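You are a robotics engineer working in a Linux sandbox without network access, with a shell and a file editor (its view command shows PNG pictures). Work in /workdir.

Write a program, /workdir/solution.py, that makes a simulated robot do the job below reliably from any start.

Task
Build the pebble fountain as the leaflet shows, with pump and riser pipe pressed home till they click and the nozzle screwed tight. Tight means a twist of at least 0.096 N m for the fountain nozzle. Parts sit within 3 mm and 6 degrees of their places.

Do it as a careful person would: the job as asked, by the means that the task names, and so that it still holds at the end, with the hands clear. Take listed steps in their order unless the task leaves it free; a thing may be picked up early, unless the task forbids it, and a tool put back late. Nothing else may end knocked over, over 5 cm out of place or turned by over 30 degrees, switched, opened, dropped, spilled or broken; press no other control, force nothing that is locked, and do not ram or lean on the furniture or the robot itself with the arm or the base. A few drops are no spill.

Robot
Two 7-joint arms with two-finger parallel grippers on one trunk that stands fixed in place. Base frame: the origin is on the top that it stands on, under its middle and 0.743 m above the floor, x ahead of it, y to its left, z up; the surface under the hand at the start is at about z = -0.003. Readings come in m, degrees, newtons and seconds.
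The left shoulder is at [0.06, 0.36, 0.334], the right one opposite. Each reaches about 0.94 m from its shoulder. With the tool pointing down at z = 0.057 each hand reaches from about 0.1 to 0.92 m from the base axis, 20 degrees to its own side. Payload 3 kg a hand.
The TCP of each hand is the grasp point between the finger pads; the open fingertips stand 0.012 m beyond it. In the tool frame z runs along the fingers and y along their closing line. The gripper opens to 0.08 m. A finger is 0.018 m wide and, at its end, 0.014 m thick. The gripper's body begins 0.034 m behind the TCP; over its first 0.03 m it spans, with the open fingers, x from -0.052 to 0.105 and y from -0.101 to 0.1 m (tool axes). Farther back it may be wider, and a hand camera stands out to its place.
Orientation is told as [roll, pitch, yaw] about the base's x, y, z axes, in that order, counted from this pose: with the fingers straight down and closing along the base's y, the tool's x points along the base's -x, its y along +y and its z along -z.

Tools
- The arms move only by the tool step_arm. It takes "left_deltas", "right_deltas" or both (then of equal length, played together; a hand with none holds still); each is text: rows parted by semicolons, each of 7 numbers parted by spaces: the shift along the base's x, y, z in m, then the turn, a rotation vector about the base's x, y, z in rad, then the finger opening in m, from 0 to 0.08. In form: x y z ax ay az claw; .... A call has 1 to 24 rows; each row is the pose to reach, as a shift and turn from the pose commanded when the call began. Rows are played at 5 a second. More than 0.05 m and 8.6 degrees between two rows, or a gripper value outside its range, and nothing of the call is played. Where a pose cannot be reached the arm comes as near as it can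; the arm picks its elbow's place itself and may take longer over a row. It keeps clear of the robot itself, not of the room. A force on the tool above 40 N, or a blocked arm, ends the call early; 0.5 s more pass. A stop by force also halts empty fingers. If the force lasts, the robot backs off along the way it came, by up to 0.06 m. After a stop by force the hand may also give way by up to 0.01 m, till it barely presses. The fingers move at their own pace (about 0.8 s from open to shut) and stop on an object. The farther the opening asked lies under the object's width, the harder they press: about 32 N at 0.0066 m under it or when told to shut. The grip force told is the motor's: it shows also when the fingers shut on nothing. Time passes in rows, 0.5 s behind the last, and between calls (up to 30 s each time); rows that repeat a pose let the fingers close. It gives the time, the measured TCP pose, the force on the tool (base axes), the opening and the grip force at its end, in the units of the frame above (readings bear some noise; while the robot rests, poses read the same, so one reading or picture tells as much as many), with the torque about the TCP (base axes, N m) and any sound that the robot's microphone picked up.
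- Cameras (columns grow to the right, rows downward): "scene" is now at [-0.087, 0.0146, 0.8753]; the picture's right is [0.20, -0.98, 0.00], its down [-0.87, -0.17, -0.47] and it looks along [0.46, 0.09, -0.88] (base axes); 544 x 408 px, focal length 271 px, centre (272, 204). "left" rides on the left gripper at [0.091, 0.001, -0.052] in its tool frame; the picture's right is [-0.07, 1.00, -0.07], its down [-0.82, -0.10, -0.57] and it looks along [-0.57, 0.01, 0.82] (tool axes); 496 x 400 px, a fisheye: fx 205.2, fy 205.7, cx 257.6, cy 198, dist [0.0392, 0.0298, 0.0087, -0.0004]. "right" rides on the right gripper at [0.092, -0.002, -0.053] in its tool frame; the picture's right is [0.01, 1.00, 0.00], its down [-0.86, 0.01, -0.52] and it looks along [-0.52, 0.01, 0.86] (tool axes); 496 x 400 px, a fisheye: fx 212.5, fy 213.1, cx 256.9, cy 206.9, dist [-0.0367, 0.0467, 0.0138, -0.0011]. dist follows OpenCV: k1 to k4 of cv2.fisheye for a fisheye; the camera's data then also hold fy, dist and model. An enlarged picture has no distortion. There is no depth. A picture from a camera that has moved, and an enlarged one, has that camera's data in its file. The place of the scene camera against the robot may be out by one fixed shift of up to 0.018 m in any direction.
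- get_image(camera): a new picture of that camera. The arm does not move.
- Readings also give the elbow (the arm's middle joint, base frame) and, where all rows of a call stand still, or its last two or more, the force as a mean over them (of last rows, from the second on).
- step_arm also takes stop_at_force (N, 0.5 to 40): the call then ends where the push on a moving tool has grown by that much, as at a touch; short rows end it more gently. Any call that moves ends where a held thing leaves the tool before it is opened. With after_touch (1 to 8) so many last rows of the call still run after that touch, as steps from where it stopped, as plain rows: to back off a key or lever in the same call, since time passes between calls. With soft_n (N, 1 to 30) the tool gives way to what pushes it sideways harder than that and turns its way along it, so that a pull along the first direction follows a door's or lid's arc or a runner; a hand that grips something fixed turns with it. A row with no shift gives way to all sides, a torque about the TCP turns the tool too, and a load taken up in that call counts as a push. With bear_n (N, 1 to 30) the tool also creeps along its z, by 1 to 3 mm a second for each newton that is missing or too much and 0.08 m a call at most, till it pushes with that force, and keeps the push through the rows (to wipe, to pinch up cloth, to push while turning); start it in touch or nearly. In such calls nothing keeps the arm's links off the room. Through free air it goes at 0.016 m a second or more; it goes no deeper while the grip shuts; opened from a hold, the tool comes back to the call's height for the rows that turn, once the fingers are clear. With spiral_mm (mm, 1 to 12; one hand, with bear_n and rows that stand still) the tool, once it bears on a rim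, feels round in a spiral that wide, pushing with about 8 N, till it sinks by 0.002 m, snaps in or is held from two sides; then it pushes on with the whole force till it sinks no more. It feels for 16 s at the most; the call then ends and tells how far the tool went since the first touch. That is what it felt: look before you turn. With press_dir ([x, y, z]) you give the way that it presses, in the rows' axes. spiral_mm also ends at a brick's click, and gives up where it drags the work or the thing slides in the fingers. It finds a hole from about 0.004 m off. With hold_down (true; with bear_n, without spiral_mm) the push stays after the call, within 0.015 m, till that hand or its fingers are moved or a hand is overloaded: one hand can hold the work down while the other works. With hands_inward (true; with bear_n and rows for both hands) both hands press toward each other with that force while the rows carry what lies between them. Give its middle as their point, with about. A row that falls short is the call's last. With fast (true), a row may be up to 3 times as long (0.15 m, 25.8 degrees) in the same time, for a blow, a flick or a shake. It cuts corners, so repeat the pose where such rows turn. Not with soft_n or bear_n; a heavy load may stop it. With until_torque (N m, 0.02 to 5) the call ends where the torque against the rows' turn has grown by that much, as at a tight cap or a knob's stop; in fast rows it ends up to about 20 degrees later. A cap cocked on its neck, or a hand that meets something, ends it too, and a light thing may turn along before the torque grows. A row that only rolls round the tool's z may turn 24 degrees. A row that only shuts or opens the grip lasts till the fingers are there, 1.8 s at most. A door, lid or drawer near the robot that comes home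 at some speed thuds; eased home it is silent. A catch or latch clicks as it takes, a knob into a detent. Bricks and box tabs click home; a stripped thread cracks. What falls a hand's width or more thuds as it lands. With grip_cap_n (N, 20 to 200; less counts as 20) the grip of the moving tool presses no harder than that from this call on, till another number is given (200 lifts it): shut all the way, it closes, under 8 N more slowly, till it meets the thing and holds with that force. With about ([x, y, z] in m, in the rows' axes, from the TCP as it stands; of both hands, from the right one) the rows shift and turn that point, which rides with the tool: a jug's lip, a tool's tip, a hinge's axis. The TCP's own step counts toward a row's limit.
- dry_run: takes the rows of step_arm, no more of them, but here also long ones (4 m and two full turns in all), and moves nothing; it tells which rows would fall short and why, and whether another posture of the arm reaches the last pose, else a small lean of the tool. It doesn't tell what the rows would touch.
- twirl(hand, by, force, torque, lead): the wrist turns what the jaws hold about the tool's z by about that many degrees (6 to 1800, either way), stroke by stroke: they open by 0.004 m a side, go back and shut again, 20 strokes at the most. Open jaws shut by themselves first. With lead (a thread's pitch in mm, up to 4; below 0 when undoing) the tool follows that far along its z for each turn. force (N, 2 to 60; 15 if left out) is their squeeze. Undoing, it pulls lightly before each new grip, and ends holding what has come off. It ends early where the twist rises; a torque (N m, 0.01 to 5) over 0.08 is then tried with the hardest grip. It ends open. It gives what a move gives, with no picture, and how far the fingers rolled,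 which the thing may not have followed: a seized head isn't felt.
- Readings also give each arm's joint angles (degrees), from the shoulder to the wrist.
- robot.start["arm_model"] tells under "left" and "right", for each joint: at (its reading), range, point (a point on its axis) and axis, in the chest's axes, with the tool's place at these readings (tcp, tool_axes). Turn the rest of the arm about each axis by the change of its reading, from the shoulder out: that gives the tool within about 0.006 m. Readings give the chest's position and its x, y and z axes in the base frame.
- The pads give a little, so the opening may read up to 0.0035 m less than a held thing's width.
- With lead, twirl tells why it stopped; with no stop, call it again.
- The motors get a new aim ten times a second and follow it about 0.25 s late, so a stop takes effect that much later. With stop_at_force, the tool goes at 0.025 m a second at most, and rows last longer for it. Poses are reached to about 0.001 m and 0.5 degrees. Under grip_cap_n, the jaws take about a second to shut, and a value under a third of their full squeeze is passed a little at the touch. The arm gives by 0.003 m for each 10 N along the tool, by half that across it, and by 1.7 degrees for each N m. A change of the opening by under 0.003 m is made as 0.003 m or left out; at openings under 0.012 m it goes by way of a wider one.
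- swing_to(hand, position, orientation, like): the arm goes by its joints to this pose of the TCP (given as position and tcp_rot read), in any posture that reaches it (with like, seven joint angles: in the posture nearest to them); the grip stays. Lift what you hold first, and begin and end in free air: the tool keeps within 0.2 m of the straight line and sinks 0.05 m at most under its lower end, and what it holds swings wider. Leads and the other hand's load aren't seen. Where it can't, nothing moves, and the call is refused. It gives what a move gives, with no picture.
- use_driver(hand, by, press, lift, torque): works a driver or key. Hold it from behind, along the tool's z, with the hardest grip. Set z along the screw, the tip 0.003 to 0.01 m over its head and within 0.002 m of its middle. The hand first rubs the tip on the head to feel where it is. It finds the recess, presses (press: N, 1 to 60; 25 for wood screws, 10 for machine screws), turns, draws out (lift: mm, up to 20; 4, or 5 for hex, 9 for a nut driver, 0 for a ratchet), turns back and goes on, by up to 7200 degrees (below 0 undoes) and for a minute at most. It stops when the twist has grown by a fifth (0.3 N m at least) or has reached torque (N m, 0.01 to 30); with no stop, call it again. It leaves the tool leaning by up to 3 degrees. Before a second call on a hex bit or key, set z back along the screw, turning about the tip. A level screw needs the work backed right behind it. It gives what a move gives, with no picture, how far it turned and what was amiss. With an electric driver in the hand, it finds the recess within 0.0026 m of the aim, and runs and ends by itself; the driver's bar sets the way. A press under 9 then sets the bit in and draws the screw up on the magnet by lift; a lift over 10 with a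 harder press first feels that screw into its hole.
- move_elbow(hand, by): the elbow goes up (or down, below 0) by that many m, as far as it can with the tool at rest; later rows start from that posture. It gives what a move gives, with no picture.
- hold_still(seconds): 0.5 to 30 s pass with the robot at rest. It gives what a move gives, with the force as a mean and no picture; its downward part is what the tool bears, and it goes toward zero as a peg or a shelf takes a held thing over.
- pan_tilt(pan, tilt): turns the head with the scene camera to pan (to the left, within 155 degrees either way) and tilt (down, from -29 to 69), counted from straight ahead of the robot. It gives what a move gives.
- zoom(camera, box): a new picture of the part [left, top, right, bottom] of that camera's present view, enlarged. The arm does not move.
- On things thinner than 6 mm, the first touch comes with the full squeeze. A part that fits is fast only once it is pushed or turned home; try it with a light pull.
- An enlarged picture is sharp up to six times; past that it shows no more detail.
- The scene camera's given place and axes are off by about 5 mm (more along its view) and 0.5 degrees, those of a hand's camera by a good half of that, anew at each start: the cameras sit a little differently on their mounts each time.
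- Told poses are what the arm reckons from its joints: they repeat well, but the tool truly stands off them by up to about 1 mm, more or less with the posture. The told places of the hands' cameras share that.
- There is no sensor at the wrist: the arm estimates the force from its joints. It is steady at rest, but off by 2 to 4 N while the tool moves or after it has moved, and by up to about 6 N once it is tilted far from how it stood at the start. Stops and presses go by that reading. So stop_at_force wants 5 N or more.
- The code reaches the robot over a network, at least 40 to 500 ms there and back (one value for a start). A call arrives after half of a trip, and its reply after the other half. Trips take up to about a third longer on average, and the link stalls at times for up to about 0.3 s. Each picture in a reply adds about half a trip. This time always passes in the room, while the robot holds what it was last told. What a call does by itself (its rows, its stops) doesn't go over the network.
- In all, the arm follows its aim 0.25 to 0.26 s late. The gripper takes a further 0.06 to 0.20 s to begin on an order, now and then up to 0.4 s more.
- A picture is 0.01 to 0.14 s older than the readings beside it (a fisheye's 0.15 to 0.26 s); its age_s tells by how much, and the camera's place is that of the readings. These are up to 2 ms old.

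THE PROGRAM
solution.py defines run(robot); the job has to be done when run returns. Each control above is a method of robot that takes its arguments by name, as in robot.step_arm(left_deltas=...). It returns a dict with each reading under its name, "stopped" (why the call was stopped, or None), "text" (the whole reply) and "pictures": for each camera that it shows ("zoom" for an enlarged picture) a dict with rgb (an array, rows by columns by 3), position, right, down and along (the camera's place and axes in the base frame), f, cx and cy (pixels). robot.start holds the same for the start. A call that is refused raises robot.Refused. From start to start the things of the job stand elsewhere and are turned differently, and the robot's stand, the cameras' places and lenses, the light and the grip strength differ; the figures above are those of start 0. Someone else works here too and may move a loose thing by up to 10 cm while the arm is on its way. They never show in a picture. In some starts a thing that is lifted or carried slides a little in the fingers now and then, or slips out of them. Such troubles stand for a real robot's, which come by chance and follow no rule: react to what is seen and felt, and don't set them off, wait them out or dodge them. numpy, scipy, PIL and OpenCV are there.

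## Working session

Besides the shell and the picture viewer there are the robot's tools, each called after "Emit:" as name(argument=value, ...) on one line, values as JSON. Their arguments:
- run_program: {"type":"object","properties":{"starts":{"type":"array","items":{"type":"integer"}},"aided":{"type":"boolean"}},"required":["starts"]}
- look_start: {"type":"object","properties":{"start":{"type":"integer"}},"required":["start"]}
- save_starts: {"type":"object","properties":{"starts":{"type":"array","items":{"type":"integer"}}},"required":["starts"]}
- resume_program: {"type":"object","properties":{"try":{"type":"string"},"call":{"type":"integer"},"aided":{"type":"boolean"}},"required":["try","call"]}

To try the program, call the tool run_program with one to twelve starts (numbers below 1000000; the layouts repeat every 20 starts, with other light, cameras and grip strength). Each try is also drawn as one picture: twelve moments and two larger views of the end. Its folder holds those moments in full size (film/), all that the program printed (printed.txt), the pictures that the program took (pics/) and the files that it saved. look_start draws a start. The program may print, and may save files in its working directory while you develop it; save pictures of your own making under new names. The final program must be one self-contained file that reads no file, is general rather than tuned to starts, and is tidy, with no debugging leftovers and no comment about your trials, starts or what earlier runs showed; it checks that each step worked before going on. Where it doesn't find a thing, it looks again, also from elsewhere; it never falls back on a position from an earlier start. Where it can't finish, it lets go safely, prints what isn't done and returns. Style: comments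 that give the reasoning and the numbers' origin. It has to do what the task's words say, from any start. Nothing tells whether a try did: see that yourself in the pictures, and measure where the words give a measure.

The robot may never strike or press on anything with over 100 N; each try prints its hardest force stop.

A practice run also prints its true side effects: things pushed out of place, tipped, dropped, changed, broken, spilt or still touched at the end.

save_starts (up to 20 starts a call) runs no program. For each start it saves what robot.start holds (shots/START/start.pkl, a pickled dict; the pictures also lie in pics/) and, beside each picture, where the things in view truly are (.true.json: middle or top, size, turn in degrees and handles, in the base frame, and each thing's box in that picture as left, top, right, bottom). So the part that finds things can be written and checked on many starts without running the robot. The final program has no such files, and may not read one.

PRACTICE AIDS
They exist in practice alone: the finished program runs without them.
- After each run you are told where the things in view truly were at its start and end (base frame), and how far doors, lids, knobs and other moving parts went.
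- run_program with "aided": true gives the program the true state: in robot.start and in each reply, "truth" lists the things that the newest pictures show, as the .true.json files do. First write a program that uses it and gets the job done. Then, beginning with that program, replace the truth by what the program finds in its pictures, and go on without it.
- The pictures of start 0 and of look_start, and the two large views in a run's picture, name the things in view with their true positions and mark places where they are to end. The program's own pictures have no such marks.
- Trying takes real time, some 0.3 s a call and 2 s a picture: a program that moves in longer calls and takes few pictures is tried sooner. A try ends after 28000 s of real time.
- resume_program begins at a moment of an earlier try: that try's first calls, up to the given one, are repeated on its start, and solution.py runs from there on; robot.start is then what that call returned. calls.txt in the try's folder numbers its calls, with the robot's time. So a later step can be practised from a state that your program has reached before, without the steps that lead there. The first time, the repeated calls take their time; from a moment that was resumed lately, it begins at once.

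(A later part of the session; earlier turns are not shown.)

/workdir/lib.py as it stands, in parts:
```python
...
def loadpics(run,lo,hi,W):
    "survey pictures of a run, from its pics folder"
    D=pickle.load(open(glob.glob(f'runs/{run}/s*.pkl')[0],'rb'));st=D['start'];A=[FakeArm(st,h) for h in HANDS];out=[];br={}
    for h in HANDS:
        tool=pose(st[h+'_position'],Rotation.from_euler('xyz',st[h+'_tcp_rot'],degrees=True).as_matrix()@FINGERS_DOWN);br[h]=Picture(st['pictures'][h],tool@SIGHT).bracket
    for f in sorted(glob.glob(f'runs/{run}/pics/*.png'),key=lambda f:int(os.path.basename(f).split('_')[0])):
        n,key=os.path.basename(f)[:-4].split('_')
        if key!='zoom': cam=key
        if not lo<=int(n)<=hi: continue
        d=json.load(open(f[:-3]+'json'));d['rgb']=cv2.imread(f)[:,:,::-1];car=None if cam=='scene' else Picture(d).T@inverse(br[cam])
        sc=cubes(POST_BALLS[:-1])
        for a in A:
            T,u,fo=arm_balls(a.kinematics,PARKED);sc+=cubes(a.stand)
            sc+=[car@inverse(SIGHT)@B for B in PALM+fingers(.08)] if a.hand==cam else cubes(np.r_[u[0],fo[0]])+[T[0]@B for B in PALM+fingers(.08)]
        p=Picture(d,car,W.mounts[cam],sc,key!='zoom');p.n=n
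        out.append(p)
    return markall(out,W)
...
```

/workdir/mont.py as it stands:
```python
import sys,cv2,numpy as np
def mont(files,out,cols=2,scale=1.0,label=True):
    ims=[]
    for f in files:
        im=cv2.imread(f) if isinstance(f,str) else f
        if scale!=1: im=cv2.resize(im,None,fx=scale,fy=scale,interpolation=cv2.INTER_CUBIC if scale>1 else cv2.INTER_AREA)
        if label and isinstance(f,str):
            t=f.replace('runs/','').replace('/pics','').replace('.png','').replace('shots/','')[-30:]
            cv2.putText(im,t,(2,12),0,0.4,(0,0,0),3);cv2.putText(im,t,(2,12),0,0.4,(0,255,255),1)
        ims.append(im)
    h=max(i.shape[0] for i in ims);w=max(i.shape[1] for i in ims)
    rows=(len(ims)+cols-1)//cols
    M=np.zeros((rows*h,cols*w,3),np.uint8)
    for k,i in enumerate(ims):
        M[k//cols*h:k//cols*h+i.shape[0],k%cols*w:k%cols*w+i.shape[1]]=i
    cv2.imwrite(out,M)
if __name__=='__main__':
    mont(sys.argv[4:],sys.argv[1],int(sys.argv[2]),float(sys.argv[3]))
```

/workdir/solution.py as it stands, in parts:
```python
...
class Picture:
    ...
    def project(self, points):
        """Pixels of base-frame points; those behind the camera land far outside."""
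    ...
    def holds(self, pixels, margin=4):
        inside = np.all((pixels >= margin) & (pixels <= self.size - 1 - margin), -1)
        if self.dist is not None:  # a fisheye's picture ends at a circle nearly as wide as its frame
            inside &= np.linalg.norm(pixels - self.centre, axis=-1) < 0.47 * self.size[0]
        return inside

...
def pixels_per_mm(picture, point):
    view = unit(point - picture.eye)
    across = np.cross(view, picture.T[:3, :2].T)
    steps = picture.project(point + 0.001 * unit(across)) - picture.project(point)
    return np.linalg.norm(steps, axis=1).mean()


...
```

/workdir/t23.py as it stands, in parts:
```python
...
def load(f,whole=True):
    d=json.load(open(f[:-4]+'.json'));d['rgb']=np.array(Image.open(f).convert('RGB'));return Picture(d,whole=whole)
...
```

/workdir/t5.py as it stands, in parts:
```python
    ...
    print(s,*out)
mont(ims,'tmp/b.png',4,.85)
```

Emit:
run_program(starts=[217,219,220,221,222])

```text
start 217: the program ran to its end; ended at 1458 s after 803 calls; force stops 0; side effects: none; picture: runs/071_start217/film.png
truly, at the start (base frame, m): fountain basin middle [0.443, 0.139, 0.031], turned 167.0 degrees; filter cartridge middle [0.251, -0.062, 0.016], turned 73.0 degrees; filter cartridge middle [0.312, -0.131, 0.016], turned 174.0 degrees; fountain deck middle [0.378, 0.431, 0.009], turned -85.0 degrees; candle cup middle [0.423, -0.272, 0.005], turned -176.0 degrees; tea light middle [0.145, -0.158, 0.007], turned -42.0 degrees; candle cup middle [0.387, -0.15, 0.005], turned 96.0 degrees; tea light middle [0.224, 0.102, 0.007], turned 176.0 degrees; grey pebble middle [0.142, -0.054, 0.008], turned -47.0 degrees; spacer ring middle [0.763, 0.284, 0.005], turned 63.0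 degrees; red pebble middle [0.353, -0.242, 0.008], turned 78.0 degrees; spacer ring middle [0.77, 0.388, 0.005], turned 140.0 degrees; white pebble middle [0.234, -0.204, 0.007], turned 8.0 degrees; spacer ring middle [0.298, 0.272, 0.005], turned -23.0 degrees; black pebble middle [0.388, -0.043, 0.007], turned -113.0 degrees; spacer ring middle [0.567, 0.543, 0.005], turned 16.0 degrees
truly, at the end (base frame, m): fountain basin middle [0.443, 0.139, 0.031], turned 167.0 degrees; filter cartridge middle [0.48, 0.131, 0.026], turned -12.0 degrees; fountain deck middle [0.443, 0.139, 0.063], turned 167.0 degrees; candle cup middle [0.354, 0.159, 0.063], turned -38.0 degrees; tea light middle [0.354, 0.159, 0.069], turned 66.0 degrees; candle cup middle [0.533, 0.119, 0.063], turned -172.0 degrees; tea light middle [0.533, 0.119, 0.069], turned -137.0 degrees; grey pebble middle [0.444, 0.139, 0.082], turned -13.0 degrees; red pebble middle [0.444, 0.139, 0.112], turned 12.0 degrees; white pebble middle [0.442, 0.138, 0.141], turned -33.0 degrees; spacer ring middle [0.442, 0.139, 0.156], turned -156.0 degrees; black pebble middle [0.442, 0.138, 0.17], turned 2.0 degrees; spacer ring middle [0.442, 0.139, 0.185], turned 63.0 degrees; yellow pebble middle [0.442, 0.139, 0.199], turned -23.0 degrees; fountain nozzle middle [0.443, 0.139, 0.22], turned -172.0 degrees
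The fountain is built.

start 219: the program ran to its end; ended at 1423 s after 864 calls; force stops 0; side effects: none; picture: runs/071_start219/film.png
truly, at the start (base frame, m): fountain basin middle [0.402, 0.095, 0.028], turned -98.0 degrees; filter cartridge middle [0.217, 0.186, 0.014], turned -50.0 degrees; filter cartridge middle [0.159, 0.235, 0.014], turned -30.0 degrees; fountain deck middle [0.366, 0.378, 0.007], turned -112.0 degrees; candle cup middle [0.134, -0.001, 0.004], turned -96.0 degrees; tea light middle [0.616, 0.051, 0.005], turned -136.0 degrees; candle cup middle [0.466, -0.37, 0.004], turned 46.0 degrees; tea light middle [0.34, -0.288, 0.005], turned 70.0 degrees; grey pebble middle [0.265, -0.121, 0.006], turned -113.0 degrees; spacer ring middle [0.679, 0.298, 0.003], turned 88.0 degrees; red pebble middle [0.385, -0.399, 0.006], turned -102.0 degrees; spacer ring middle [0.671, 0.341, 0.003], turned -69.0 degrees; white pebble middle [0.46, -0.178, 0.006], turned -42.0 degrees; spacer ring middle [0.712, 0.123, 0.003], turned 6.0 degrees; black pebble middle [0.355, -0.092, 0.006], turned -86.0 degrees; spacer ring middle [0.545, 0.383, 0.013], turned 167.0 degrees
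truly, at the end (base frame, m): fountain basin middle [0.402, 0.095, 0.028], turned -98.0 degrees; filter cartridge middle [0.407, 0.132, 0.024], turned -98.0 degrees; filter cartridge middle [0.397, 0.058, 0.024], turned -98.0 degrees; fountain deck middle [0.402, 0.096, 0.059], turned -98.0 degrees; candle cup middle [0.414, 0.184, 0.06], turned -14.0 degrees; tea light middle [0.391, 0.007, 0.065], turned 81.0 degrees; candle cup middle [0.391, 0.008, 0.06], turned 158.0 degrees; tea light middle [0.414, 0.183, 0.065], turned 168.0 degrees; grey pebble middle [0.402, 0.094, 0.078], turned -98.0 degrees; red pebble middle [0.403, 0.094, 0.107], turned -73.0 degrees; spacer ring middle [0.402, 0.095, 0.092], turned -61.0 degrees; white pebble middle [0.402, 0.096, 0.135], turned -118.0 degrees; black pebble middle [0.402, 0.097, 0.163], turned -83.0 degrees; spacer ring middle [0.403, 0.095, 0.121], turned 144.0 degrees; yellow pebble middle [0.403, 0.096, 0.191], turned -108.0 degrees; fountain pump middle [0.402, 0.095, 0.027], turned -98.0 degrees
The fountain is built.

start 220: the program ran to its end; ended at 1556 s after 975 calls; force stops 0; side effects: none; picture: runs/071_start220/film.png
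truly, at the start (base frame, m): fountain basin middle [0.407, 0.142, 0.028], turned -100.0 degrees; filter cartridge middle [0.433, 0.315, 0.014], turned -65.0 degrees; filter cartridge middle [0.247, 0.255, 0.014], turned 7.0 degrees; fountain deck middle [0.295, 0.474, 0.007], turned -22.0 degrees; candle cup middle [0.118, -0.174, 0.004], turned -132.0 degrees; tea light middle [0.478, -0.278, 0.005], turned -15.0 degrees; candle cup middle [0.297, -0.242, 0.004], turned 72.0 degrees; tea light middle [0.246, 0.032, 0.005], turned 12.0 degrees; grey pebble middle [0.361, -0.14, 0.006], turned 149.0 degrees; spacer ring middle [0.495, 0.598, 0.003], turned -51.0 degrees; red pebble middle [0.183, -0.261, 0.006], turned -8.0 degrees; spacer ring middle [0.652, 0.47, 0.003], turned 73.0 degrees; white pebble middle [0.506, -0.077, 0.006], turned 171.0 degrees; spacer ring middle [0.679, 0.259, 0.003], turned 88.0 degrees; black pebble middle [0.519, 0.063, 0.006], turned -14.0 degrees; spacer ring middle [0.287, 0.141, 0.003], turned -160.0 degrees
truly, at the end (base frame, m): fountain basin middle [0.407, 0.141, 0.028], turned -100.0 degrees; fountain deck middle [0.407, 0.142, 0.059], turned -100.0 degrees; candle cup middle [0.391, 0.054, 0.06], turned 126.0 degrees; tea light middle [0.391, 0.054, 0.065], turned 80.0 degrees; candle cup middle [0.423, 0.229, 0.06], turned 77.0 degrees; tea light middle [0.423, 0.229, 0.065], turned 137.0 degrees; grey pebble middle [0.408, 0.14, 0.078], turned -100.0 degrees; red pebble middle [0.407, 0.14, 0.107], turned -75.0 degrees; white pebble middle [0.406, 0.142, 0.135], turned -120.0 degrees; black pebble middle [0.406, 0.142, 0.163], turned -85.0 degrees; yellow pebble middle [0.407, 0.142, 0.191], turned -109.0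 degrees; fountain nozzle middle [0.407, 0.141, 0.212], turned 99.0 degrees
the fingers did not close on the pump
no ring can be reached
no cup can be reached
The fountain is built.

start 221: the program ran to its end; ended at 1418 s after 867 calls; force stops 0; side effects: none; picture: runs/071_start221/film.png
truly, at the start (base frame, m): fountain basin middle [0.375, 0.143, 0.03], turned -98.0 degrees; filter cartridge middle [0.501, 0.022, 0.015], turned 147.0 degrees; filter cartridge middle [0.202, 0.015, 0.015], turned -48.0 degrees; fountain deck middle [0.208, 0.479, 0.008], turned -91.0 degrees; candle cup middle [0.361, -0.188, 0.005], turned -77.0 degrees; tea light middle [0.22, -0.067, 0.006], turned 49.0 degrees; candle cup middle [0.423, -0.064, 0.005], turned -138.0 degrees; tea light middle [0.511, -0.138, 0.006], turned -137.0 degrees; grey pebble middle [0.354, -0.277, 0.007], turned -178.0 degrees; spacer ring middle [0.198, 0.199, 0.004], turned -166.0 degrees; red pebble middle [0.124, -0.058, 0.007], turned -17.0 degrees; spacer ring middle [0.555, 0.246, 0.004], turned -122.0 degrees; white pebble middle [0.459, -0.196, 0.007], turned -156.0 degrees; spacer ring middle [0.4, 0.619, 0.004], turned -30.0 degrees; black pebble middle [0.062, -0.222, 0.007], turned 93.0 degrees; spacer ring middle [0.402, 0.487, 0.014], turned 64.0 degrees
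truly, at the end (base frame, m): fountain basin middle [0.375, 0.143, 0.03], turned -98.0 degrees; fountain deck middle [0.375, 0.143, 0.062], turned -98.0 degrees; candle cup middle [0.362, 0.053, 0.062], turned 169.0 degrees; tea light middle [0.387, 0.234, 0.068], turned 161.0 degrees; candle cup middle [0.386, 0.234, 0.062], turned 32.0 degrees; tea light middle [0.362, 0.053, 0.068], turned -84.0 degrees; grey pebble middle [0.375, 0.142, 0.081], turned -98.0 degrees; spacer ring middle [0.375, 0.143, 0.154], turned -159.0 degrees; red pebble middle [0.375, 0.142, 0.111], turned -73.0 degrees; white pebble middle [0.374, 0.144, 0.14], turned -118.0 degrees; black pebble middle [0.374, 0.144, 0.169], turned -83.0 degrees; yellow pebble middle [0.376, 0.144, 0.197], turned -108.0 degrees; fountain nozzle middle [0.375, 0.143, 0.219], turned -5.0 degrees
The fountain is built.

start 222: the program ran to its end; ended at 1809 s after 894 calls; force stops 0; side effects: none; picture: runs/071_start222/film.png
truly, at the start (base frame, m): fountain basin middle [0.367, -0.01, 0.024], turned -91.0 degrees; filter cartridge middle [0.111, 0.184, 0.01], turned 76.0 degrees; filter cartridge middle [0.184, -0.439, 0.01], turned 149.0 degrees; fountain deck middle [0.235, 0.338, 0.003], turned -102.0 degrees; candle cup middle [0.525, -0.012, -0.001], turned -158.0 degrees; tea light middle [0.488, -0.104, 0.001], turned -155.0 degrees; candle cup middle [0.176, -0.298, -0.001], turned -75.0 degrees; tea light middle [0.552, -0.314, 0.001], turned -140.0 degrees; grey pebble middle [0.413, -0.482, 0.002], turned 54.0 degrees; spacer ring middle [0.462, 0.237, 0.009], turned 5.0 degrees; red pebble middle [0.3, -0.227, 0.002], turned 93.0 degrees; spacer ring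 middle [0.547, 0.209, -0.001], turned 115.0 degrees; white pebble middle [0.437, -0.295, 0.001], turned -123.0 degrees; spacer ring middle [0.481, 0.105, -0.001], turned 130.0 degrees; black pebble middle [0.187, -0.025, 0.001], turned -109.0 degrees; spacer ring middle [0.569, 0.086, -0.001], turned 100.0 degrees
truly, at the end (base frame, m): fountain basin middle [0.367, -0.01, 0.024], turned -91.0 degrees; fountain deck middle [0.367, -0.01, 0.056], turned -91.0 degrees; candle cup middle [0.368, 0.08, 0.056], turned -143.0 degrees; tea light middle [0.368, 0.08, 0.062], turned 24.0 degrees; candle cup middle [0.365, -0.101, 0.056], turned 149.0 degrees; tea light middle [0.365, -0.1, 0.062], turned 39.0 degrees; grey pebble middle [0.367, -0.011, 0.075], turned -91.0 degrees; red pebble middle [0.367, -0.011, 0.104], turned -66.0 degrees; white pebble middle [0.366, -0.009, 0.133], turned -111.0 degrees; spacer ring middle [0.367, -0.009, 0.176], turned 114.0 degrees; black pebble middle [0.367, -0.009, 0.162], turned -76.0 degrees; spacer ring middle [0.366, -0.01, 0.147], turned 99.0 degrees; yellow pebble middle [0.367, -0.009, 0.19], turned -101.0 degrees; fountain nozzle middle [0.367, -0.01, 0.211], turned -32.0 degrees; centre column middle [0.507, 0.53, 0.067], turned 93.0 degrees
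The fountain is built.
```

```bash
cd /workdir && md5sum solution.py runs/071_start222/solution.py && grep -c "DEV" solution.py; ls -d runs/07*
```

```text
7f3a71c35985e9c316f91a27b8117e94  solution.py
7f3a71c35985e9c316f91a27b8117e94  runs/071_start222/solution.py
0
runs/070_start217
runs/071_start217
runs/071_start219
runs/071_start220
runs/071_start221
runs/071_start222
```

Emit:
run_program(starts=[223,224,225,226,227])

```text
start 223: the program ran to its end; ended at 1439 s after 887 calls; force stops 0; side effects: none; picture: runs/072_start223/film.png
truly, at the start (base frame, m): fountain basin middle [0.393, -0.2, 0.028], turned -86.0 degrees; filter cartridge middle [0.157, 0.071, 0.013], turned -146.0 degrees; filter cartridge middle [0.213, 0.057, 0.013], turned 145.0 degrees; fountain deck middle [0.174, 0.204, 0.007], turned 13.0 degrees; candle cup middle [0.365, -0.537, 0.003], turned 70.0 degrees; tea light middle [0.518, -0.231, 0.005], turned -16.0 degrees; candle cup middle [0.296, -0.428, 0.003], turned -164.0 degrees; tea light middle [0.401, -0.364, 0.005], turned 141.0 degrees; grey pebble middle [0.515, -0.359, 0.006], turned -175.0 degrees; spacer ring middle [0.495, -0.072, 0.003], turned -129.0 degrees; red pebble middle [0.443, -0.511, 0.006], turned 117.0 degrees; spacer ring middle [0.581, 0.185, 0.003], turned -125.0 degrees; white pebble middle [0.259, -0.529, 0.005], turned -125.0 degrees; spacer ring middle [0.356, 0.037, 0.003], turned -64.0 degrees; black pebble middle [0.516, -0.666, 0.005], turned -163.0 degrees; spacer ring middle [0.549, -0.014, 0.003], turned 2.0 degrees
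truly, at the end (base frame, m): fountain basin middle [0.393, -0.199, 0.028], turned -86.0 degrees; fountain deck middle [0.393, -0.199, 0.059], turned 94.0 degrees; candle cup middle [0.388, -0.111, 0.059], turned 149.0 degrees; tea light middle [0.398, -0.288, 0.065], turned -87.0 degrees; candle cup middle [0.399, -0.288, 0.059], turned 170.0 degrees; tea light middle [0.388, -0.11, 0.065], turned -95.0 degrees; grey pebble middle [0.393, -0.201, 0.077], turned -86.0 degrees; red pebble middle [0.393, -0.201, 0.106], turned -61.0 degrees; white pebble middle [0.392, -0.199, 0.135], turned -106.0 degrees; black pebble middle [0.392, -0.198, 0.163], turned -71.0 degrees; yellow pebble middle [0.393, -0.198, 0.191], turned -96.0 degrees; fountain nozzle middle [0.393, -0.199, 0.212], turned 171.0 degrees
the fingers did not close on the filter
The fountain is built.

start 224: the program ran to its end; ended at 1847 s after 915 calls; force stops 0; side effects: none; picture: runs/072_start224/film.png
truly, at the start (base frame, m): fountain basin middle [0.227, 0.113, 0.025], turned 5.0 degrees; filter cartridge middle [0.021, 0.199, 0.01], turned 131.0 degrees; filter cartridge middle [0.093, -0.111, 0.01], turned 179.0 degrees; fountain deck middle [0.21, 0.339, 0.004], turned -77.0 degrees; candle cup middle [0.46, -0.204, 0.0], turned -47.0 degrees; tea light middle [0.25, -0.037, 0.002], turned -12.0 degrees; candle cup middle [0.41, -0.281, 0.0], turned 4.0 degrees; tea light middle [0.43, 0.034, 0.002], turned -91.0 degrees; grey pebble middle [0.297, -0.156, 0.003], turned -87.0 degrees; red pebble middle [0.45, -0.113, 0.003], turned 151.0 degrees; spacer ring middle [0.343, 0.434, 0.009], turned -46.0 degrees; white pebble middle [0.307, -0.273,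 0.002], turned -51.0 degrees; spacer ring middle [0.458, 0.279, 0.0], turned -49.0 degrees; black pebble middle [0.122, -0.237, 0.002], turned 14.0 degrees; spacer ring middle [0.513, 0.427, 0.0], turned -62.0 degrees; yellow pebble middle [0.014, -0.155, 0.002], turned -79.0 degrees
truly, at the end (base frame, m): fountain basin middle [0.227, 0.113, 0.025], turned 5.0 degrees; filter cartridge middle [0.19, 0.11, 0.02], turned 5.0 degrees; filter cartridge middle [0.265, 0.116, 0.02], turned 5.0 degrees; fountain deck middle [0.228, 0.113, 0.056], turned 5.0 degrees; candle cup middle [0.139, 0.106, 0.056], turned 123.0 degrees; tea light middle [0.317, 0.121, 0.062], turned 7.0 degrees; candle cup middle [0.317, 0.121, 0.056], turned -81.0 degrees; tea light middle [0.139, 0.105, 0.062], turned -71.0 degrees; grey pebble middle [0.226, 0.113, 0.074], turned -175.0 degrees; red pebble middle [0.226, 0.113, 0.103], turned -150.0 degrees; spacer ring middle [0.227, 0.113, 0.146], turned -71.0 degrees; white pebble middle [0.227, 0.113, 0.132], turned 165.0 degrees; black pebble middle [0.228, 0.114, 0.16], turned -160.0 degrees; spacer ring middle [0.227, 0.113, 0.118], turned -73.0 degrees; yellow pebble middle [0.228, 0.112, 0.187], turned 176.0 degrees; fountain pump middle [0.227, 0.113, 0.023], turned 5.0 degrees
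The fountain is built.

start 225: the program ran to its end; ended at 1523 s after 836 calls; force stops 0; side effects: none; picture: runs/072_start225/film.png
truly, at the start (base frame, m): fountain basin middle [0.384, 0.085, 0.021], turned -107.0 degrees; filter cartridge middle [0.139, 0.061, 0.007], turned -85.0 degrees; filter cartridge middle [0.12, -0.19, 0.007], turned 1.0 degrees; fountain deck middle [0.255, 0.391, 0.001], turned 174.0 degrees; candle cup middle [0.242, -0.352, -0.003], turned -154.0 degrees; tea light middle [0.536, 0.119, -0.001], turned -148.0 degrees; candle cup middle [0.16, -0.264, -0.003], turned 88.0 degrees; tea light middle [0.533, 0.009, -0.001], turned 153.0 degrees; grey pebble middle [0.364, -0.153, 0.0], turned 33.0 degrees; spacer ring middle [0.546, 0.524, -0.003], turned 134.0 degrees; red pebble middle [0.375, -0.267, 0.0], turned -174.0 degrees; spacer ring middle [0.531, 0.241, -0.003], turned -157.0 degrees; white pebble middle [0.195, -0.127, -0.001], turned -156.0 degrees; spacer ring middle [0.591, 0.202, -0.003], turned -141.0 degrees; black pebble middle [0.012, -0.107, -0.001], turned -34.0 degrees; spacer ring middle [0.527, 0.182, -0.003], turned -91.0 degrees
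truly, at the end (base frame, m): fountain basin middle [0.383, 0.085, 0.021], turned -107.0 degrees; filter cartridge middle [0.394, 0.119, 0.017], turned 73.0 degrees; filter cartridge middle [0.373, 0.05, 0.017], turned -107.0 degrees; fountain deck middle [0.384, 0.084, 0.051], turned 73.0 degrees; candle cup middle [0.408, 0.166, 0.052], turned -36.0 degrees; tea light middle [0.408, 0.166, 0.057], turned -135.0 degrees; candle cup middle [0.359, 0.003, 0.052], turned -34.0 degrees; tea light middle [0.359, 0.003, 0.057], turned 106.0 degrees; grey pebble middle [0.383, 0.083, 0.069], turned -107.0 degrees; red pebble middle [0.384, 0.083, 0.097], turned -82.0 degrees; white pebble middle [0.383, 0.085, 0.124], turned -127.0 degrees; black pebble middle [0.383, 0.086, 0.152], turned -92.0 degrees; yellow pebble middle [0.384, 0.085, 0.178], turned -116.0 degrees; fountain pump middle [0.383, 0.085, 0.019], turned -107.0 degrees; fountain nozzle middle [0.383, 0.085, 0.199], turned 168.0 degrees
The fountain is built.

start 226: the program ran to its end; ended at 1258 s after 780 calls; force stops 0; side effects: none; picture: runs/072_start226/film.png
truly, at the start (base frame, m): fountain basin middle [0.374, 0.134, 0.021], turned -96.0 degrees; filter cartridge middle [0.243, 0.005, 0.007], turned -112.0 degrees; filter cartridge middle [0.244, 0.065, 0.007], turned -40.0 degrees; fountain deck middle [0.264, 0.456, 0.001], turned 17.0 degrees; candle cup middle [0.467, -0.162, -0.003], turned -90.0 degrees; tea light middle [0.493, -0.294, -0.001], turned 89.0 degrees; candle cup middle [0.227, -0.218, -0.003], turned -104.0 degrees; tea light middle [0.456, -0.232, -0.001], turned 121.0 degrees; grey pebble middle [0.317, -0.084, 0.0], turned -36.0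 degrees; spacer ring middle [0.646, 0.506, -0.003], turned -24.0 degrees; red pebble middle [0.325, -0.207, 0.0], turned -109.0 degrees; spacer ring middle [0.679, 0.359, -0.003], turned -18.0 degrees; white pebble middle [0.12, 0.04, -0.001], turned -132.0 degrees; spacer ring middle [0.447, 0.339, 0.006], turned -121.0 degrees; black pebble middle [0.32, -0.344, -0.001], turned 148.0 degrees; spacer ring middle [0.513, 0.193, -0.003], turned 154.0 degrees
truly, at the end (base frame, m): fountain basin middle [0.374, 0.134, 0.021], turned -95.0 degrees; fountain deck middle [0.375, 0.134, 0.051], turned -95.0 degrees; candle cup middle [0.382, 0.219, 0.051], turned 99.0 degrees; tea light middle [0.367, 0.048, 0.057], turned -171.0 degrees; candle cup middle [0.367, 0.048, 0.051], turned 162.0 degrees; tea light middle [0.382, 0.219, 0.057], turned -35.0 degrees; grey pebble middle [0.374, 0.132, 0.069], turned -96.0 degrees; red pebble middle [0.374, 0.132, 0.097], turned -71.0 degrees; white pebble middle [0.373, 0.134, 0.124], turned -116.0 degrees; black pebble middle [0.374, 0.135, 0.151], turned -80.0 degrees; yellow pebble middle [0.374, 0.135, 0.178], turned -106.0 degrees; fountain nozzle middle [0.374, 0.134, 0.198], turned -165.0 degrees
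The fountain is built.

start 227: the program ran to its end; ended at 1522 s after 880 calls; force stops 0; side effects: none; picture: runs/072_start227/film.png
truly, at the start (base frame, m): fountain basin middle [0.375, 0.102, 0.027], turned -88.0 degrees; filter cartridge middle [0.526, 0.213, 0.012], turned 159.0 degrees; filter cartridge middle [0.506, 0.118, 0.012], turned 140.0 degrees; fountain deck middle [0.347, 0.456, 0.005], turned -88.0 degrees; candle cup middle [0.405, -0.194, 0.002], turned -96.0 degrees; tea light middle [0.257, 0.036, 0.003], turned -87.0 degrees; candle cup middle [0.39, -0.315, 0.002], turned 94.0 degrees; tea light middle [0.299, -0.344, 0.003], turned 63.0 degrees; grey pebble middle [0.099, -0.174, 0.004], turned 128.0 degrees; spacer ring middle [0.579, 0.112, 0.001], turned -95.0 degrees; red pebble middle [0.26, -0.136, 0.004], turned -143.0 degrees; spacer ring middle [0.521, 0.028, 0.001], turned -33.0 degrees; white pebble middle [0.22, -0.254, 0.004], turned 45.0 degrees; spacer ring middle [0.499, 0.534, 0.001], turned -146.0 degrees; black pebble middle [0.107, -0.072, 0.004], turned 51.0 degrees; spacer ring middle [0.471, 0.493, 0.011], turned -158.0 degrees
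truly, at the end (base frame, m): fountain basin middle [0.375, 0.102, 0.027], turned -88.0 degrees; fountain deck middle [0.376, 0.102, 0.059], turned -88.0 degrees; candle cup middle [0.373, 0.194, 0.059], turned -50.0 degrees; tea light middle [0.373, 0.194, 0.065], turned 110.0 degrees; candle cup middle [0.378, 0.011, 0.059], turned 21.0 degrees; tea light middle [0.379, 0.012, 0.065], turned 5.0 degrees; grey pebble middle [0.376, 0.101, 0.078], turned -89.0 degrees; red pebble middle [0.376, 0.1, 0.108], turned -64.0 degrees; spacer ring middle [0.375, 0.102, 0.151], turned -35.0 degrees; white pebble middle [0.374, 0.102, 0.137], turned -109.0 degrees; spacer ring middle [0.375, 0.102, 0.18], turned -144.0 degrees; black pebble middle [0.375, 0.103, 0.166], turned -74.0 degrees; yellow pebble middle [0.376, 0.103, 0.194], turned -98.0 degrees; fountain pump middle [0.375, 0.102, 0.025], turned -88.0 degrees; fountain nozzle middle [0.375, 0.102, 0.216], turned -60.0 degrees
The fountain is built.
```

```bash
cd /workdir && python3 -c "
import cv2,numpy as np
ims=[cv2.resize(cv2.imread(f'runs/{r}/film.png')[690:890,60:580],None,fx=2,fy=2,interpolation=cv2.INTER_CUBIC) for r in('071_start219','072_start224')]
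cv2.imwrite('tmp/nozzle_check.png',np.vstack(ims))"
```

```text
(no output)
```

View /workdir/tmp/nozzle_check.png

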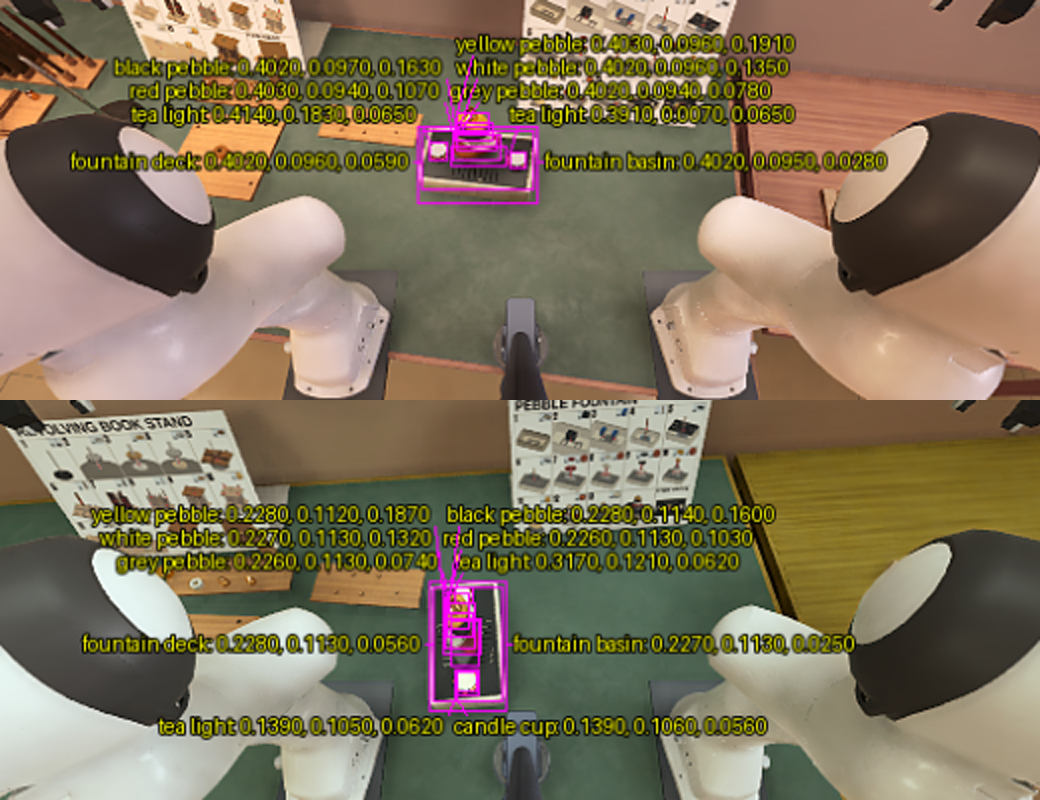

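Emit:
run_program(starts=[228,229,230,231,232])

```text
start 228: the program ran to its end; ended at 1878 s after 1103 calls; force stops 0; side effects: none; picture: runs/073_start228/film.png
truly, at the start (base frame, m): fountain basin middle [0.41, 0.115, 0.026], turned -106.0 degrees; filter cartridge middle [0.271, -0.083, 0.011], turned 108.0 degrees; filter cartridge middle [0.187, 0.281, 0.011], turned 65.0 degrees; fountain deck middle [0.237, 0.52, 0.004], turned 81.0 degrees; candle cup middle [0.417, -0.08, 0.0], turned 173.0 degrees; tea light middle [0.405, -0.207, 0.002], turned -169.0 degrees; candle cup middle [0.497, -0.12, 0.0], turned 26.0 degrees; tea light middle [0.385, -0.326, 0.002], turned 112.0 degrees; grey pebble middle [0.286, -0.274, 0.003], turned -109.0 degrees; spacer ring middle [0.349, 0.296, 0.0], turned -160.0 degrees; red pebble middle [0.533, 0.067, 0.003], turned 38.0 degrees; spacer ring middle [0.466, 0.46, 0.01], turned -32.0 degrees; white pebble middle [0.094, 0.094, 0.002], turned 51.0 degrees; spacer ring middle [0.734, 0.318, 0.0], turned 177.0 degrees; black pebble middle [0.183, -0.246, 0.002], turned -162.0 degrees; spacer ring middle [0.636, 0.248, 0.0], turned -50.0 degrees
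truly, at the end (base frame, m): fountain basin middle [0.41, 0.115, 0.026], turned -105.0 degrees; fountain deck middle [0.41, 0.115, 0.057], turned 75.0 degrees; candle cup middle [0.434, 0.203, 0.058], turned -22.0 degrees; tea light middle [0.434, 0.203, 0.063], turned 10.0 degrees; candle cup middle [0.386, 0.027, 0.058], turned 71.0 degrees; tea light middle [0.387, 0.027, 0.063], turned 38.0 degrees; grey pebble middle [0.41, 0.113, 0.076], turned -106.0 degrees; red pebble middle [0.41, 0.113, 0.106], turned -80.0 degrees; white pebble middle [0.409, 0.115, 0.135], turned -126.0 degrees; black pebble middle [0.409, 0.116, 0.164], turned -90.0 degrees; spacer ring middle [0.41, 0.115, 0.121], turned -35.0 degrees; yellow pebble middle [0.41, 0.115, 0.192], turned -115.0 degrees; fountain nozzle middle [0.41, 0.115, 0.213], turned -157.0 degrees
the right hand fell short: out of reach
no red pebble can be reached
the fingers did not close on the black pebble
The fountain is built.

start 229: the program ran to its end; ended at 1521 s after 889 calls; force stops 0; side effects: none; picture: runs/073_start229/film.png
truly, at the start (base frame, m): fountain basin middle [0.406, 0.021, 0.022], turned -105.0 degrees; filter cartridge middle [0.106, 0.16, 0.008], turned 121.0 degrees; filter cartridge middle [0.36, -0.15, 0.008], turned 174.0 degrees; fountain deck middle [0.325, 0.361, 0.001], turned 100.0 degrees; candle cup middle [0.422, -0.19, -0.002], turned 154.0 degrees; tea light middle [0.249, -0.446, -0.001], turned -108.0 degrees; candle cup middle [0.503, -0.344, -0.002], turned -28.0 degrees; tea light middle [0.449, -0.273, -0.001], turned 76.0 degrees; grey pebble middle [0.383, -0.381, 0.0], turned 89.0 degrees; spacer ring middle [0.649,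 0.107, -0.003], turned -14.0 degrees; red pebble middle [0.099, -0.122, 0.0], turned 120.0 degrees; spacer ring middle [0.722, 0.259, -0.003], turned 169.0 degrees; white pebble middle [0.514, -0.171, 0.0], turned -119.0 degrees; spacer ring middle [0.538, 0.114, -0.003], turned -40.0 degrees; black pebble middle [0.24, -0.307, 0.0], turned 84.0 degrees; spacer ring middle [0.365, 0.203, -0.003], turned 64.0 degrees
truly, at the end (base frame, m): fountain basin middle [0.406, 0.021, 0.022], turned -105.0 degrees; fountain deck middle [0.406, 0.02, 0.053], turned 75.0 degrees; candle cup middle [0.43, 0.106, 0.054], turned -72.0 degrees; tea light middle [0.383, -0.066, 0.059], turned -154.0 degrees; candle cup middle [0.383, -0.066, 0.054], turned 46.0 degrees; tea light middle [0.43, 0.106, 0.059], turned 151.0 degrees; grey pebble middle [0.406, 0.019, 0.072], turned -105.0 degrees; spacer ring middle [0.406, 0.021, 0.171], turned 167.0 degrees; red pebble middle [0.406, 0.019, 0.101], turned -80.0 degrees; white pebble middle [0.406, 0.021, 0.129], turned -126.0 degrees; black pebble middle [0.405, 0.022, 0.157], turned -90.0 degrees; yellow pebble middle [0.407, 0.021, 0.185], turned -116.0 degrees; fountain nozzle middle [0.406, 0.021, 0.206], turned -133.0 degrees
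The fountain is built.

start 230: the program ran to its end; ended at 2145 s after 1314 calls; force stops 0; side effects: none; picture: runs/073_start230/film.png
truly, at the start (base frame, m): fountain basin middle [0.336, 0.132, 0.03], turned -81.0 degrees; filter cartridge middle [0.123, 0.173, 0.016], turned 19.0 degrees; filter cartridge middle [0.16, 0.128, 0.016], turned -107.0 degrees; fountain deck middle [0.224, 0.416, 0.009], turned 100.0 degrees; candle cup middle [0.215, 0.013, 0.006], turned 102.0 degrees; tea light middle [0.367, -0.055, 0.007], turned -116.0 degrees; candle cup middle [0.202, -0.366, 0.006], turned -124.0 degrees; tea light middle [0.42, -0.127, 0.007], turned -107.0 degrees; grey pebble middle [0.279, -0.125, 0.008], turned -67.0 degrees; spacer ring middle [0.522, 0.305, 0.005], turned -61.0 degrees; red pebble middle [0.521, -0.16, 0.008], turned 25.0 degrees; spacer ring middle [0.538, 0.466, 0.005], turned -64.0 degrees; white pebble middle [0.502, 0.106, 0.008], turned 152.0 degrees; spacer ring middle [0.526, 0.248, 0.005], turned -88.0 degrees; black pebble middle [0.369, -0.221, 0.008], turned 16.0 degrees; spacer ring middle [0.47, 0.269, 0.005], turned 87.0 degrees
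truly, at the end (base frame, m): fountain basin middle [0.336, 0.132, 0.03], turned -81.0 degrees; fountain deck middle [0.336, 0.132, 0.06], turned 99.0 degrees; candle cup middle [0.215, 0.013, 0.006], turned 102.0 degrees; tea light middle [0.339, -0.24, 0.007], turned 155.0 degrees; candle cup middle [0.202, -0.366, 0.006], turned -124.0 degrees; tea light middle [0.48, -0.061, 0.007], turned -107.0 degrees; grey pebble middle [0.337, 0.131, 0.077], turned -81.0 degrees; spacer ring middle [0.336, 0.132, 0.146], turned -52.0 degrees; red pebble middle [0.336, 0.131, 0.105], turned -56.0 degrees; spacer ring middle [0.425, 0.09, 0.01], turned 148.0 degrees; white pebble middle [0.335, 0.132, 0.133], turned -101.0 degrees; black pebble middle [0.335, 0.133, 0.16], turned -66.0 degrees; spacer ring middle [0.336, 0.132, 0.119], turned 65.0 degrees; yellow pebble middle [0.251, -0.12, 0.007], turned -120.0 degrees; riser pipe middle [0.336, 0.132, 0.121], turned 69.0 degrees; fountain nozzle middle [0.46, 0.201, 0.011], turned -62.0 degrees
the filter slipped out of the fingers
the pipe slipped out of the fingers
the ring slipped out of the fingers
no ring can be reached
no ring can be reached
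no ring can be reached
no ring can be reached
the ring did not stay where it was put
no ring can be reached
no ring can be reached
Not done: ring, yellow pebble, nozzle, cup, cup, tea light, tea light

start 231: the program ran to its end; ended at 1706 s after 937 calls; force stops 0; side effects: none; picture: runs/073_start231/film.png
truly, at the start (base frame, m): fountain basin middle [0.314, 0.058, 0.024], turned -92.0 degrees; filter cartridge middle [0.45, -0.109, 0.009], turned 92.0 degrees; filter cartridge middle [0.187, -0.029, 0.009], turned -93.0 degrees; fountain deck middle [0.281, 0.336, 0.002], turned -89.0 degrees; candle cup middle [0.172, -0.26, -0.001], turned 153.0 degrees; tea light middle [0.461, 0.192, 0.0], turned -29.0 degrees; candle cup middle [0.474, -0.259, -0.001], turned 142.0 degrees; tea light middle [0.442, -0.339, 0.0], turned 160.0 degrees; grey pebble middle [0.328, -0.257, 0.001], turned -84.0 degrees; spacer ring middle [0.571, 0.408, -0.002], turned -141.0 degrees; red pebble middle [0.199, -0.145, 0.001], turned -92.0 degrees; spacer ring middle [0.517, 0.153, -0.002], turned -147.0 degrees; white pebble middle [0.362, -0.161, 0.001], turned -92.0 degrees; black pebble middle [0.226, -0.428, 0.001], turned 147.0 degrees; spacer ring middle [0.638, 0.145, -0.002], turned -122.0 degrees; yellow pebble middle [0.08, -0.186, 0.0], turned -105.0 degrees
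truly, at the end (base frame, m): fountain basin middle [0.314, 0.058, 0.024], turned -92.0 degrees; fountain deck middle [0.314, 0.058, 0.055], turned -92.0 degrees; candle cup middle [0.311, -0.032, 0.056], turned 60.0 degrees; tea light middle [0.317, 0.148, 0.061], turned 59.0 degrees; candle cup middle [0.317, 0.148, 0.056], turned 110.0 degrees; tea light middle [0.311, -0.031, 0.061], turned 22.0 degrees; grey pebble middle [0.314, 0.057, 0.074], turned -92.0 degrees; red pebble middle [0.315, 0.057, 0.103], turned -68.0 degrees; spacer ring middle [0.314, 0.058, 0.088], turned -135.0 degrees; white pebble middle [0.314, 0.058, 0.132], turned -112.0 degrees; spacer ring middle [0.314, 0.059, 0.175], turned -41.0 degrees; black pebble middle [0.313, 0.06, 0.16], turned -77.0 degrees; spacer ring middle [0.314, 0.058, 0.146], turned -64.0 degrees; yellow pebble middle [0.314, 0.059, 0.188], turned -102.0 degrees; fountain nozzle middle [0.314, 0.058, 0.21], turned 175.0 degrees
the fingers met something beside the red pebble
The fountain is built.

start 232: the program ran to its end; ended at 1396 s after 882 calls; force stops 0; side effects: none; picture: runs/073_start232/film.png
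truly, at the start (base frame, m): fountain basin middle [0.325, 0.124, 0.031], turned -90.0 degrees; filter cartridge middle [0.497, 0.008, 0.017], turned -64.0 degrees; filter cartridge middle [0.086, 0.22, 0.017], turned -174.0 degrees; fountain deck middle [0.244, 0.393, 0.01], turned -88.0 degrees; candle cup middle [0.346, -0.172, 0.006], turned 19.0 degrees; tea light middle [0.542, 0.189, 0.008], turned -179.0 degrees; candle cup middle [0.452, -0.111, 0.006], turned 85.0 degrees; tea light middle [0.511, -0.218, 0.008], turned -5.0 degrees; grey pebble middle [0.144, 0.064, 0.009], turned 26.0 degrees; red pebble middle [0.435, -0.281, 0.009], turned -98.0 degrees; spacer ring middle [0.211, 0.165, 0.006], turned -108.0 degrees; white pebble middle [0.561, -0.294, 0.008], turned 101.0 degrees; spacer ring middle [0.559, 0.291, 0.006], turned -30.0 degrees; black pebble middle [0.225, -0.231, 0.008], turned -3.0 degrees; spacer ring middle [0.35, 0.406, 0.016], turned 114.0 degrees; yellow pebble middle [0.232, -0.136, 0.008], turned -62.0 degrees
truly, at the end (base frame, m): fountain basin middle [0.324, 0.125, 0.031], turned -90.0 degrees; fountain deck middle [0.324, 0.125, 0.062], turned -90.0 degrees; candle cup middle [0.323, 0.036, 0.063], turned -71.0 degrees; tea light middle [0.324, 0.215, 0.068], turned 166.0 degrees; candle cup middle [0.324, 0.215, 0.063], turned -95.0 degrees; tea light middle [0.323, 0.036, 0.068], turned 70.0 degrees; grey pebble middle [0.324, 0.124, 0.081], turned -91.0 degrees; red pebble middle [0.325, 0.124, 0.11], turned -65.0 degrees; white pebble middle [0.323, 0.126, 0.139], turned -110.0 degrees; spacer ring middle [0.324, 0.125, 0.153], turned 15.0 degrees; black pebble middle [0.323, 0.126, 0.167], turned -75.0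 degrees; yellow pebble middle [0.324, 0.126, 0.195], turned -99.0 degrees; fountain nozzle middle [0.324, 0.125, 0.217], turned -54.0 degrees; centre column middle [0.397, 0.714, 0.072], turned 99.0 degrees
The fountain is built.
```

```bash
cd /workdir && cp solution.py final_v3.py && cat > t27.py <<'E'
__name__='x';exec(open('t23.py').read())
def best(d,pt,last,n,half=.035):
    fs=sorted(glob.glob(d+'/pics/*.png'),key=lambda f:int(f.split('/')[-1].split('_')[0]))[-last:];R=[]
    for f in fs:
        p=load(f);u=p.project(np.array(pt))
        if p.holds(u,25): R.append((pixels_per_mm(p,np.array(pt)),f,u))
    out=[]
    for s,f,u in sorted(R,key=lambda r:-r[0])[:n]:
        k=150/(1000*half*s);im=cv2.warpAffine(cv2.imread(f),np.float32([[k,0,150-k*u[0]],[0,k,150-k*u[1]]]),(300,300),flags=cv2.INTER_CUBIC)
        cv2.putText(im,d[-3:]+' '+f.split('/')[-1],(2,12),0,.45,(0,255,255),1);out.append(im)
    return out
mont(best('runs/071_start219',(.402,.095,.212),110,1)+best('runs/072_start224',(.227,.113,.208),110,1)+best('runs/073_start230',(.425,.09,.01),150,3,.06)+[cv2.resize(cv2.imread('runs/073_start230/film.png')[620:920,180:480],(300,300))],'tmp/b.png',3,1,False)
E
./py t27.py; cat t15.py | head -40; ls -d runs/0[56]*_start{110,130,150,170} 2>/dev/null
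```

```text
exec(open('lib.py').read())
ims=[]
for a in sys.argv[1:]:
    st,name=a.split(':');W,A=loadstate(st);k=[v for n,v in KINDS.items() if n.startswith(name)][0]
    part=max((t for t in W.loose if t.kind is k),key=lambda t:(t.fallen,t.quality));seat=W.seated(next(s for s in STEPS[W.done:] if s[0] is k))
    pl=Planner(W,A,part);G=list(grips_on(part,ANY_LEAN,15));n=0
    for g,sp,pr in G:
        o=opening_for(part,g);n+=o<=WIDEST and pl.lift_needed(g,o)<=sp
    print(a,'tilt %.0f'%tilt_of(part.T),part.middle,'grips',len(G),'free',n,'takes',len(list(pl.takes(part,ANY_LEAN))),moves(W,A,seat,[part]))
    h=cv2.applyColorMap(np.uint8(255*np.clip((pl.heights-W.table)/.35,0,1)**.5),cv2.COLORMAP_TURBO)
    for p in np.concatenate(part.solids()): c=np.rint((p[:2]-MAP_FROM)/FINE).astype(int);h[c[0],c[1]]=255
    c=(part.middle[:2]-MAP_FROM)/FINE;ims.append(cv2.resize(cv2.getRectSubPix(h,(200,200),(c[1],c[0]))[::-1,::-1],(330,330)))
mont(ims,'tmp/a.png',len(ims))
runs/050_start130
runs/051_start130
runs/052_start130
runs/053_start130
runs/054_start130
runs/059_start170
```

View /workdir/tmp/b.png

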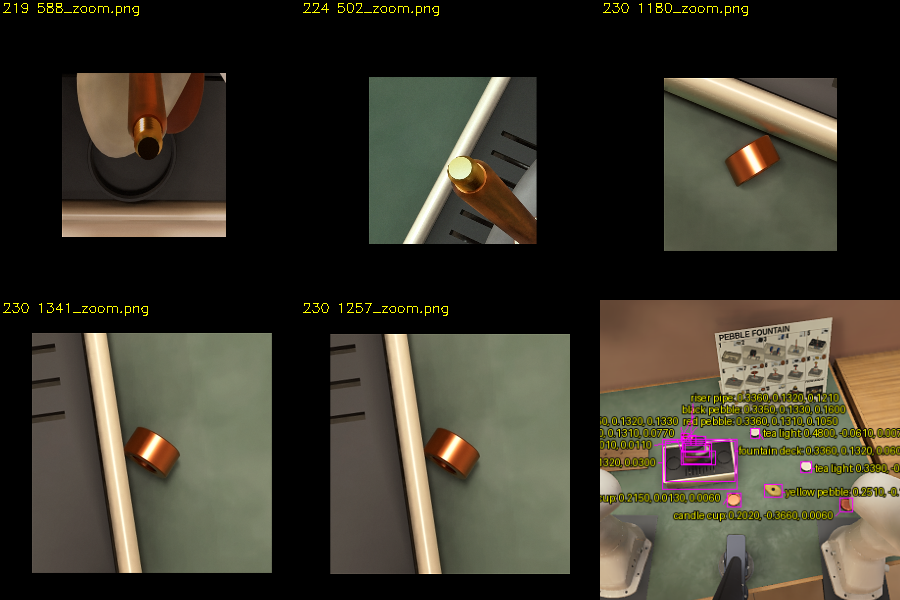

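```bash
cd /workdir && md5sum solution.py final_v3.py && sed -i '$d' t27.py && echo "mont(best('runs/071_start219',(.402,.095,.212),30,2)+best('runs/072_start224',(.227,.113,.208),30,2),'tmp/c.png',4,1,False)" >> t27.py && ./py t27.py; grep -n "def loadstate" -A14 lib.py | cut -c1-260; grep -n "def moves" -A8 lib.py | cut -c1-260; grep "== step 1[0-3]" runs/059_start170/log.txt runs/05?_start130/log.txt runs/0*_start{50,70,90,30}/log.txt 2>/dev/null | head
```

```text
7f3a71c35985e9c316f91a27b8117e94  solution.py
7f3a71c35985e9c316f91a27b8117e94  final_v3.py
64:def loadstate(pat):
65-    "pat like 040*71/t716"
66-    D=pickle.load(open(glob.glob(f'runs/{pat}.pkl')[0],'rb'));W=World();W.__dict__.update(D['world'])
67-    for k,v in D['one'].items(): setattr(W,k,unplain(v))
68-    for k,v in D['many'].items(): setattr(W,k,[unplain(x) for x in v])
69-    A=[FakeArm(D['start'],h) for h in HANDS]
70-    for a,d in zip(A,D['arms']): a.tool,a.opening,a.q,a.held=*d[:3],unplain(d[3])
71-    return W,A
72-import json,os
73-def loadpics(run,lo,hi,W):
74-    "survey pictures of a run, from its pics folder"
75-    D=pickle.load(open(glob.glob(f'runs/{run}/s*.pkl')[0],'rb'));st=D['start'];A=[FakeArm(st,h) for h in HANDS];out=[];br={}
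76-    for h in HANDS:
77-        tool=pose(st[h+'_position'],Rotation.from_euler('xyz',st[h+'_tcp_rot'],degrees=True).as_matrix()@FINGERS_DOWN);br[h]=Picture(st['pictures'][h],tool@SIGHT).bracket
78-    for f in sorted(glob.glob(f'runs/{run}/pics/*.png'),key=lambda f:int(os.path.basename(f).split('_')[0])):
90:def moves(W,A,seat,parts):
91-    J=Job.__new__(Job);J.world,J.arms,J.calibrated=W,A,True;t=time.time();m=J.plan(seat,parts)
92-    return m and '%s %s lean %.0f cost %.0f %.0fs'%('fit' if m.goal is seat else 'drag' if m.dragged else 'stage' if m.goal else 'right',m.take.arm.hand,180-tilt_of(m.take.tool),m.cost,time.time()-t)
93-def surveys(run):
94-    W,A=loadstate(run+"/s%d"%min(int(os.path.basename(f)[1:-4]) for f in glob.glob(f"runs/{run}/s*.pkl")))
95-    ns=[n for n,f in sorted((int(os.path.basename(f).split('_')[0]),f) for f in glob.glob(f'runs/{run}/pics/*.png')) if 'scene' in f][2:]
96-    def pics(k):
97-        P=loadpics(run,ns[k],ns[k]+34,W);i=9
98-        while i+1<len(P) and P[i].whole and not P[i+1].whole and P[i].eye[2]>.45 and P[i].dist is not None: i+=2
runs/059_start170/log.txt:== step 10 ring call 738 cpu 183 loose 9
runs/059_start170/log.txt:== step 11 black pebble call 771 cpu 187 loose 8
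runs/059_start170/log.txt:== step 11 black pebble call 840 cpu 220 loose 8
runs/059_start170/log.txt:== step 12 ring call 875 cpu 222 loose 7
runs/059_start170/log.txt:== step 13 yellow pebble call 907 cpu 224 loose 6
runs/050_start130/log.txt:== step 10 ring call 503 cpu 71 loose 9
runs/050_start130/log.txt:== step 11 black pebble call 536 cpu 74 loose 8
runs/050_start130/log.txt:== step 12 ring call 571 cpu 76 loose 7
runs/050_start130/log.txt:== step 13 yellow pebble call 601 cpu 79 loose 6
runs/051_start130/log.txt:== step 10 ring call 508 cpu 68 loose 9
```

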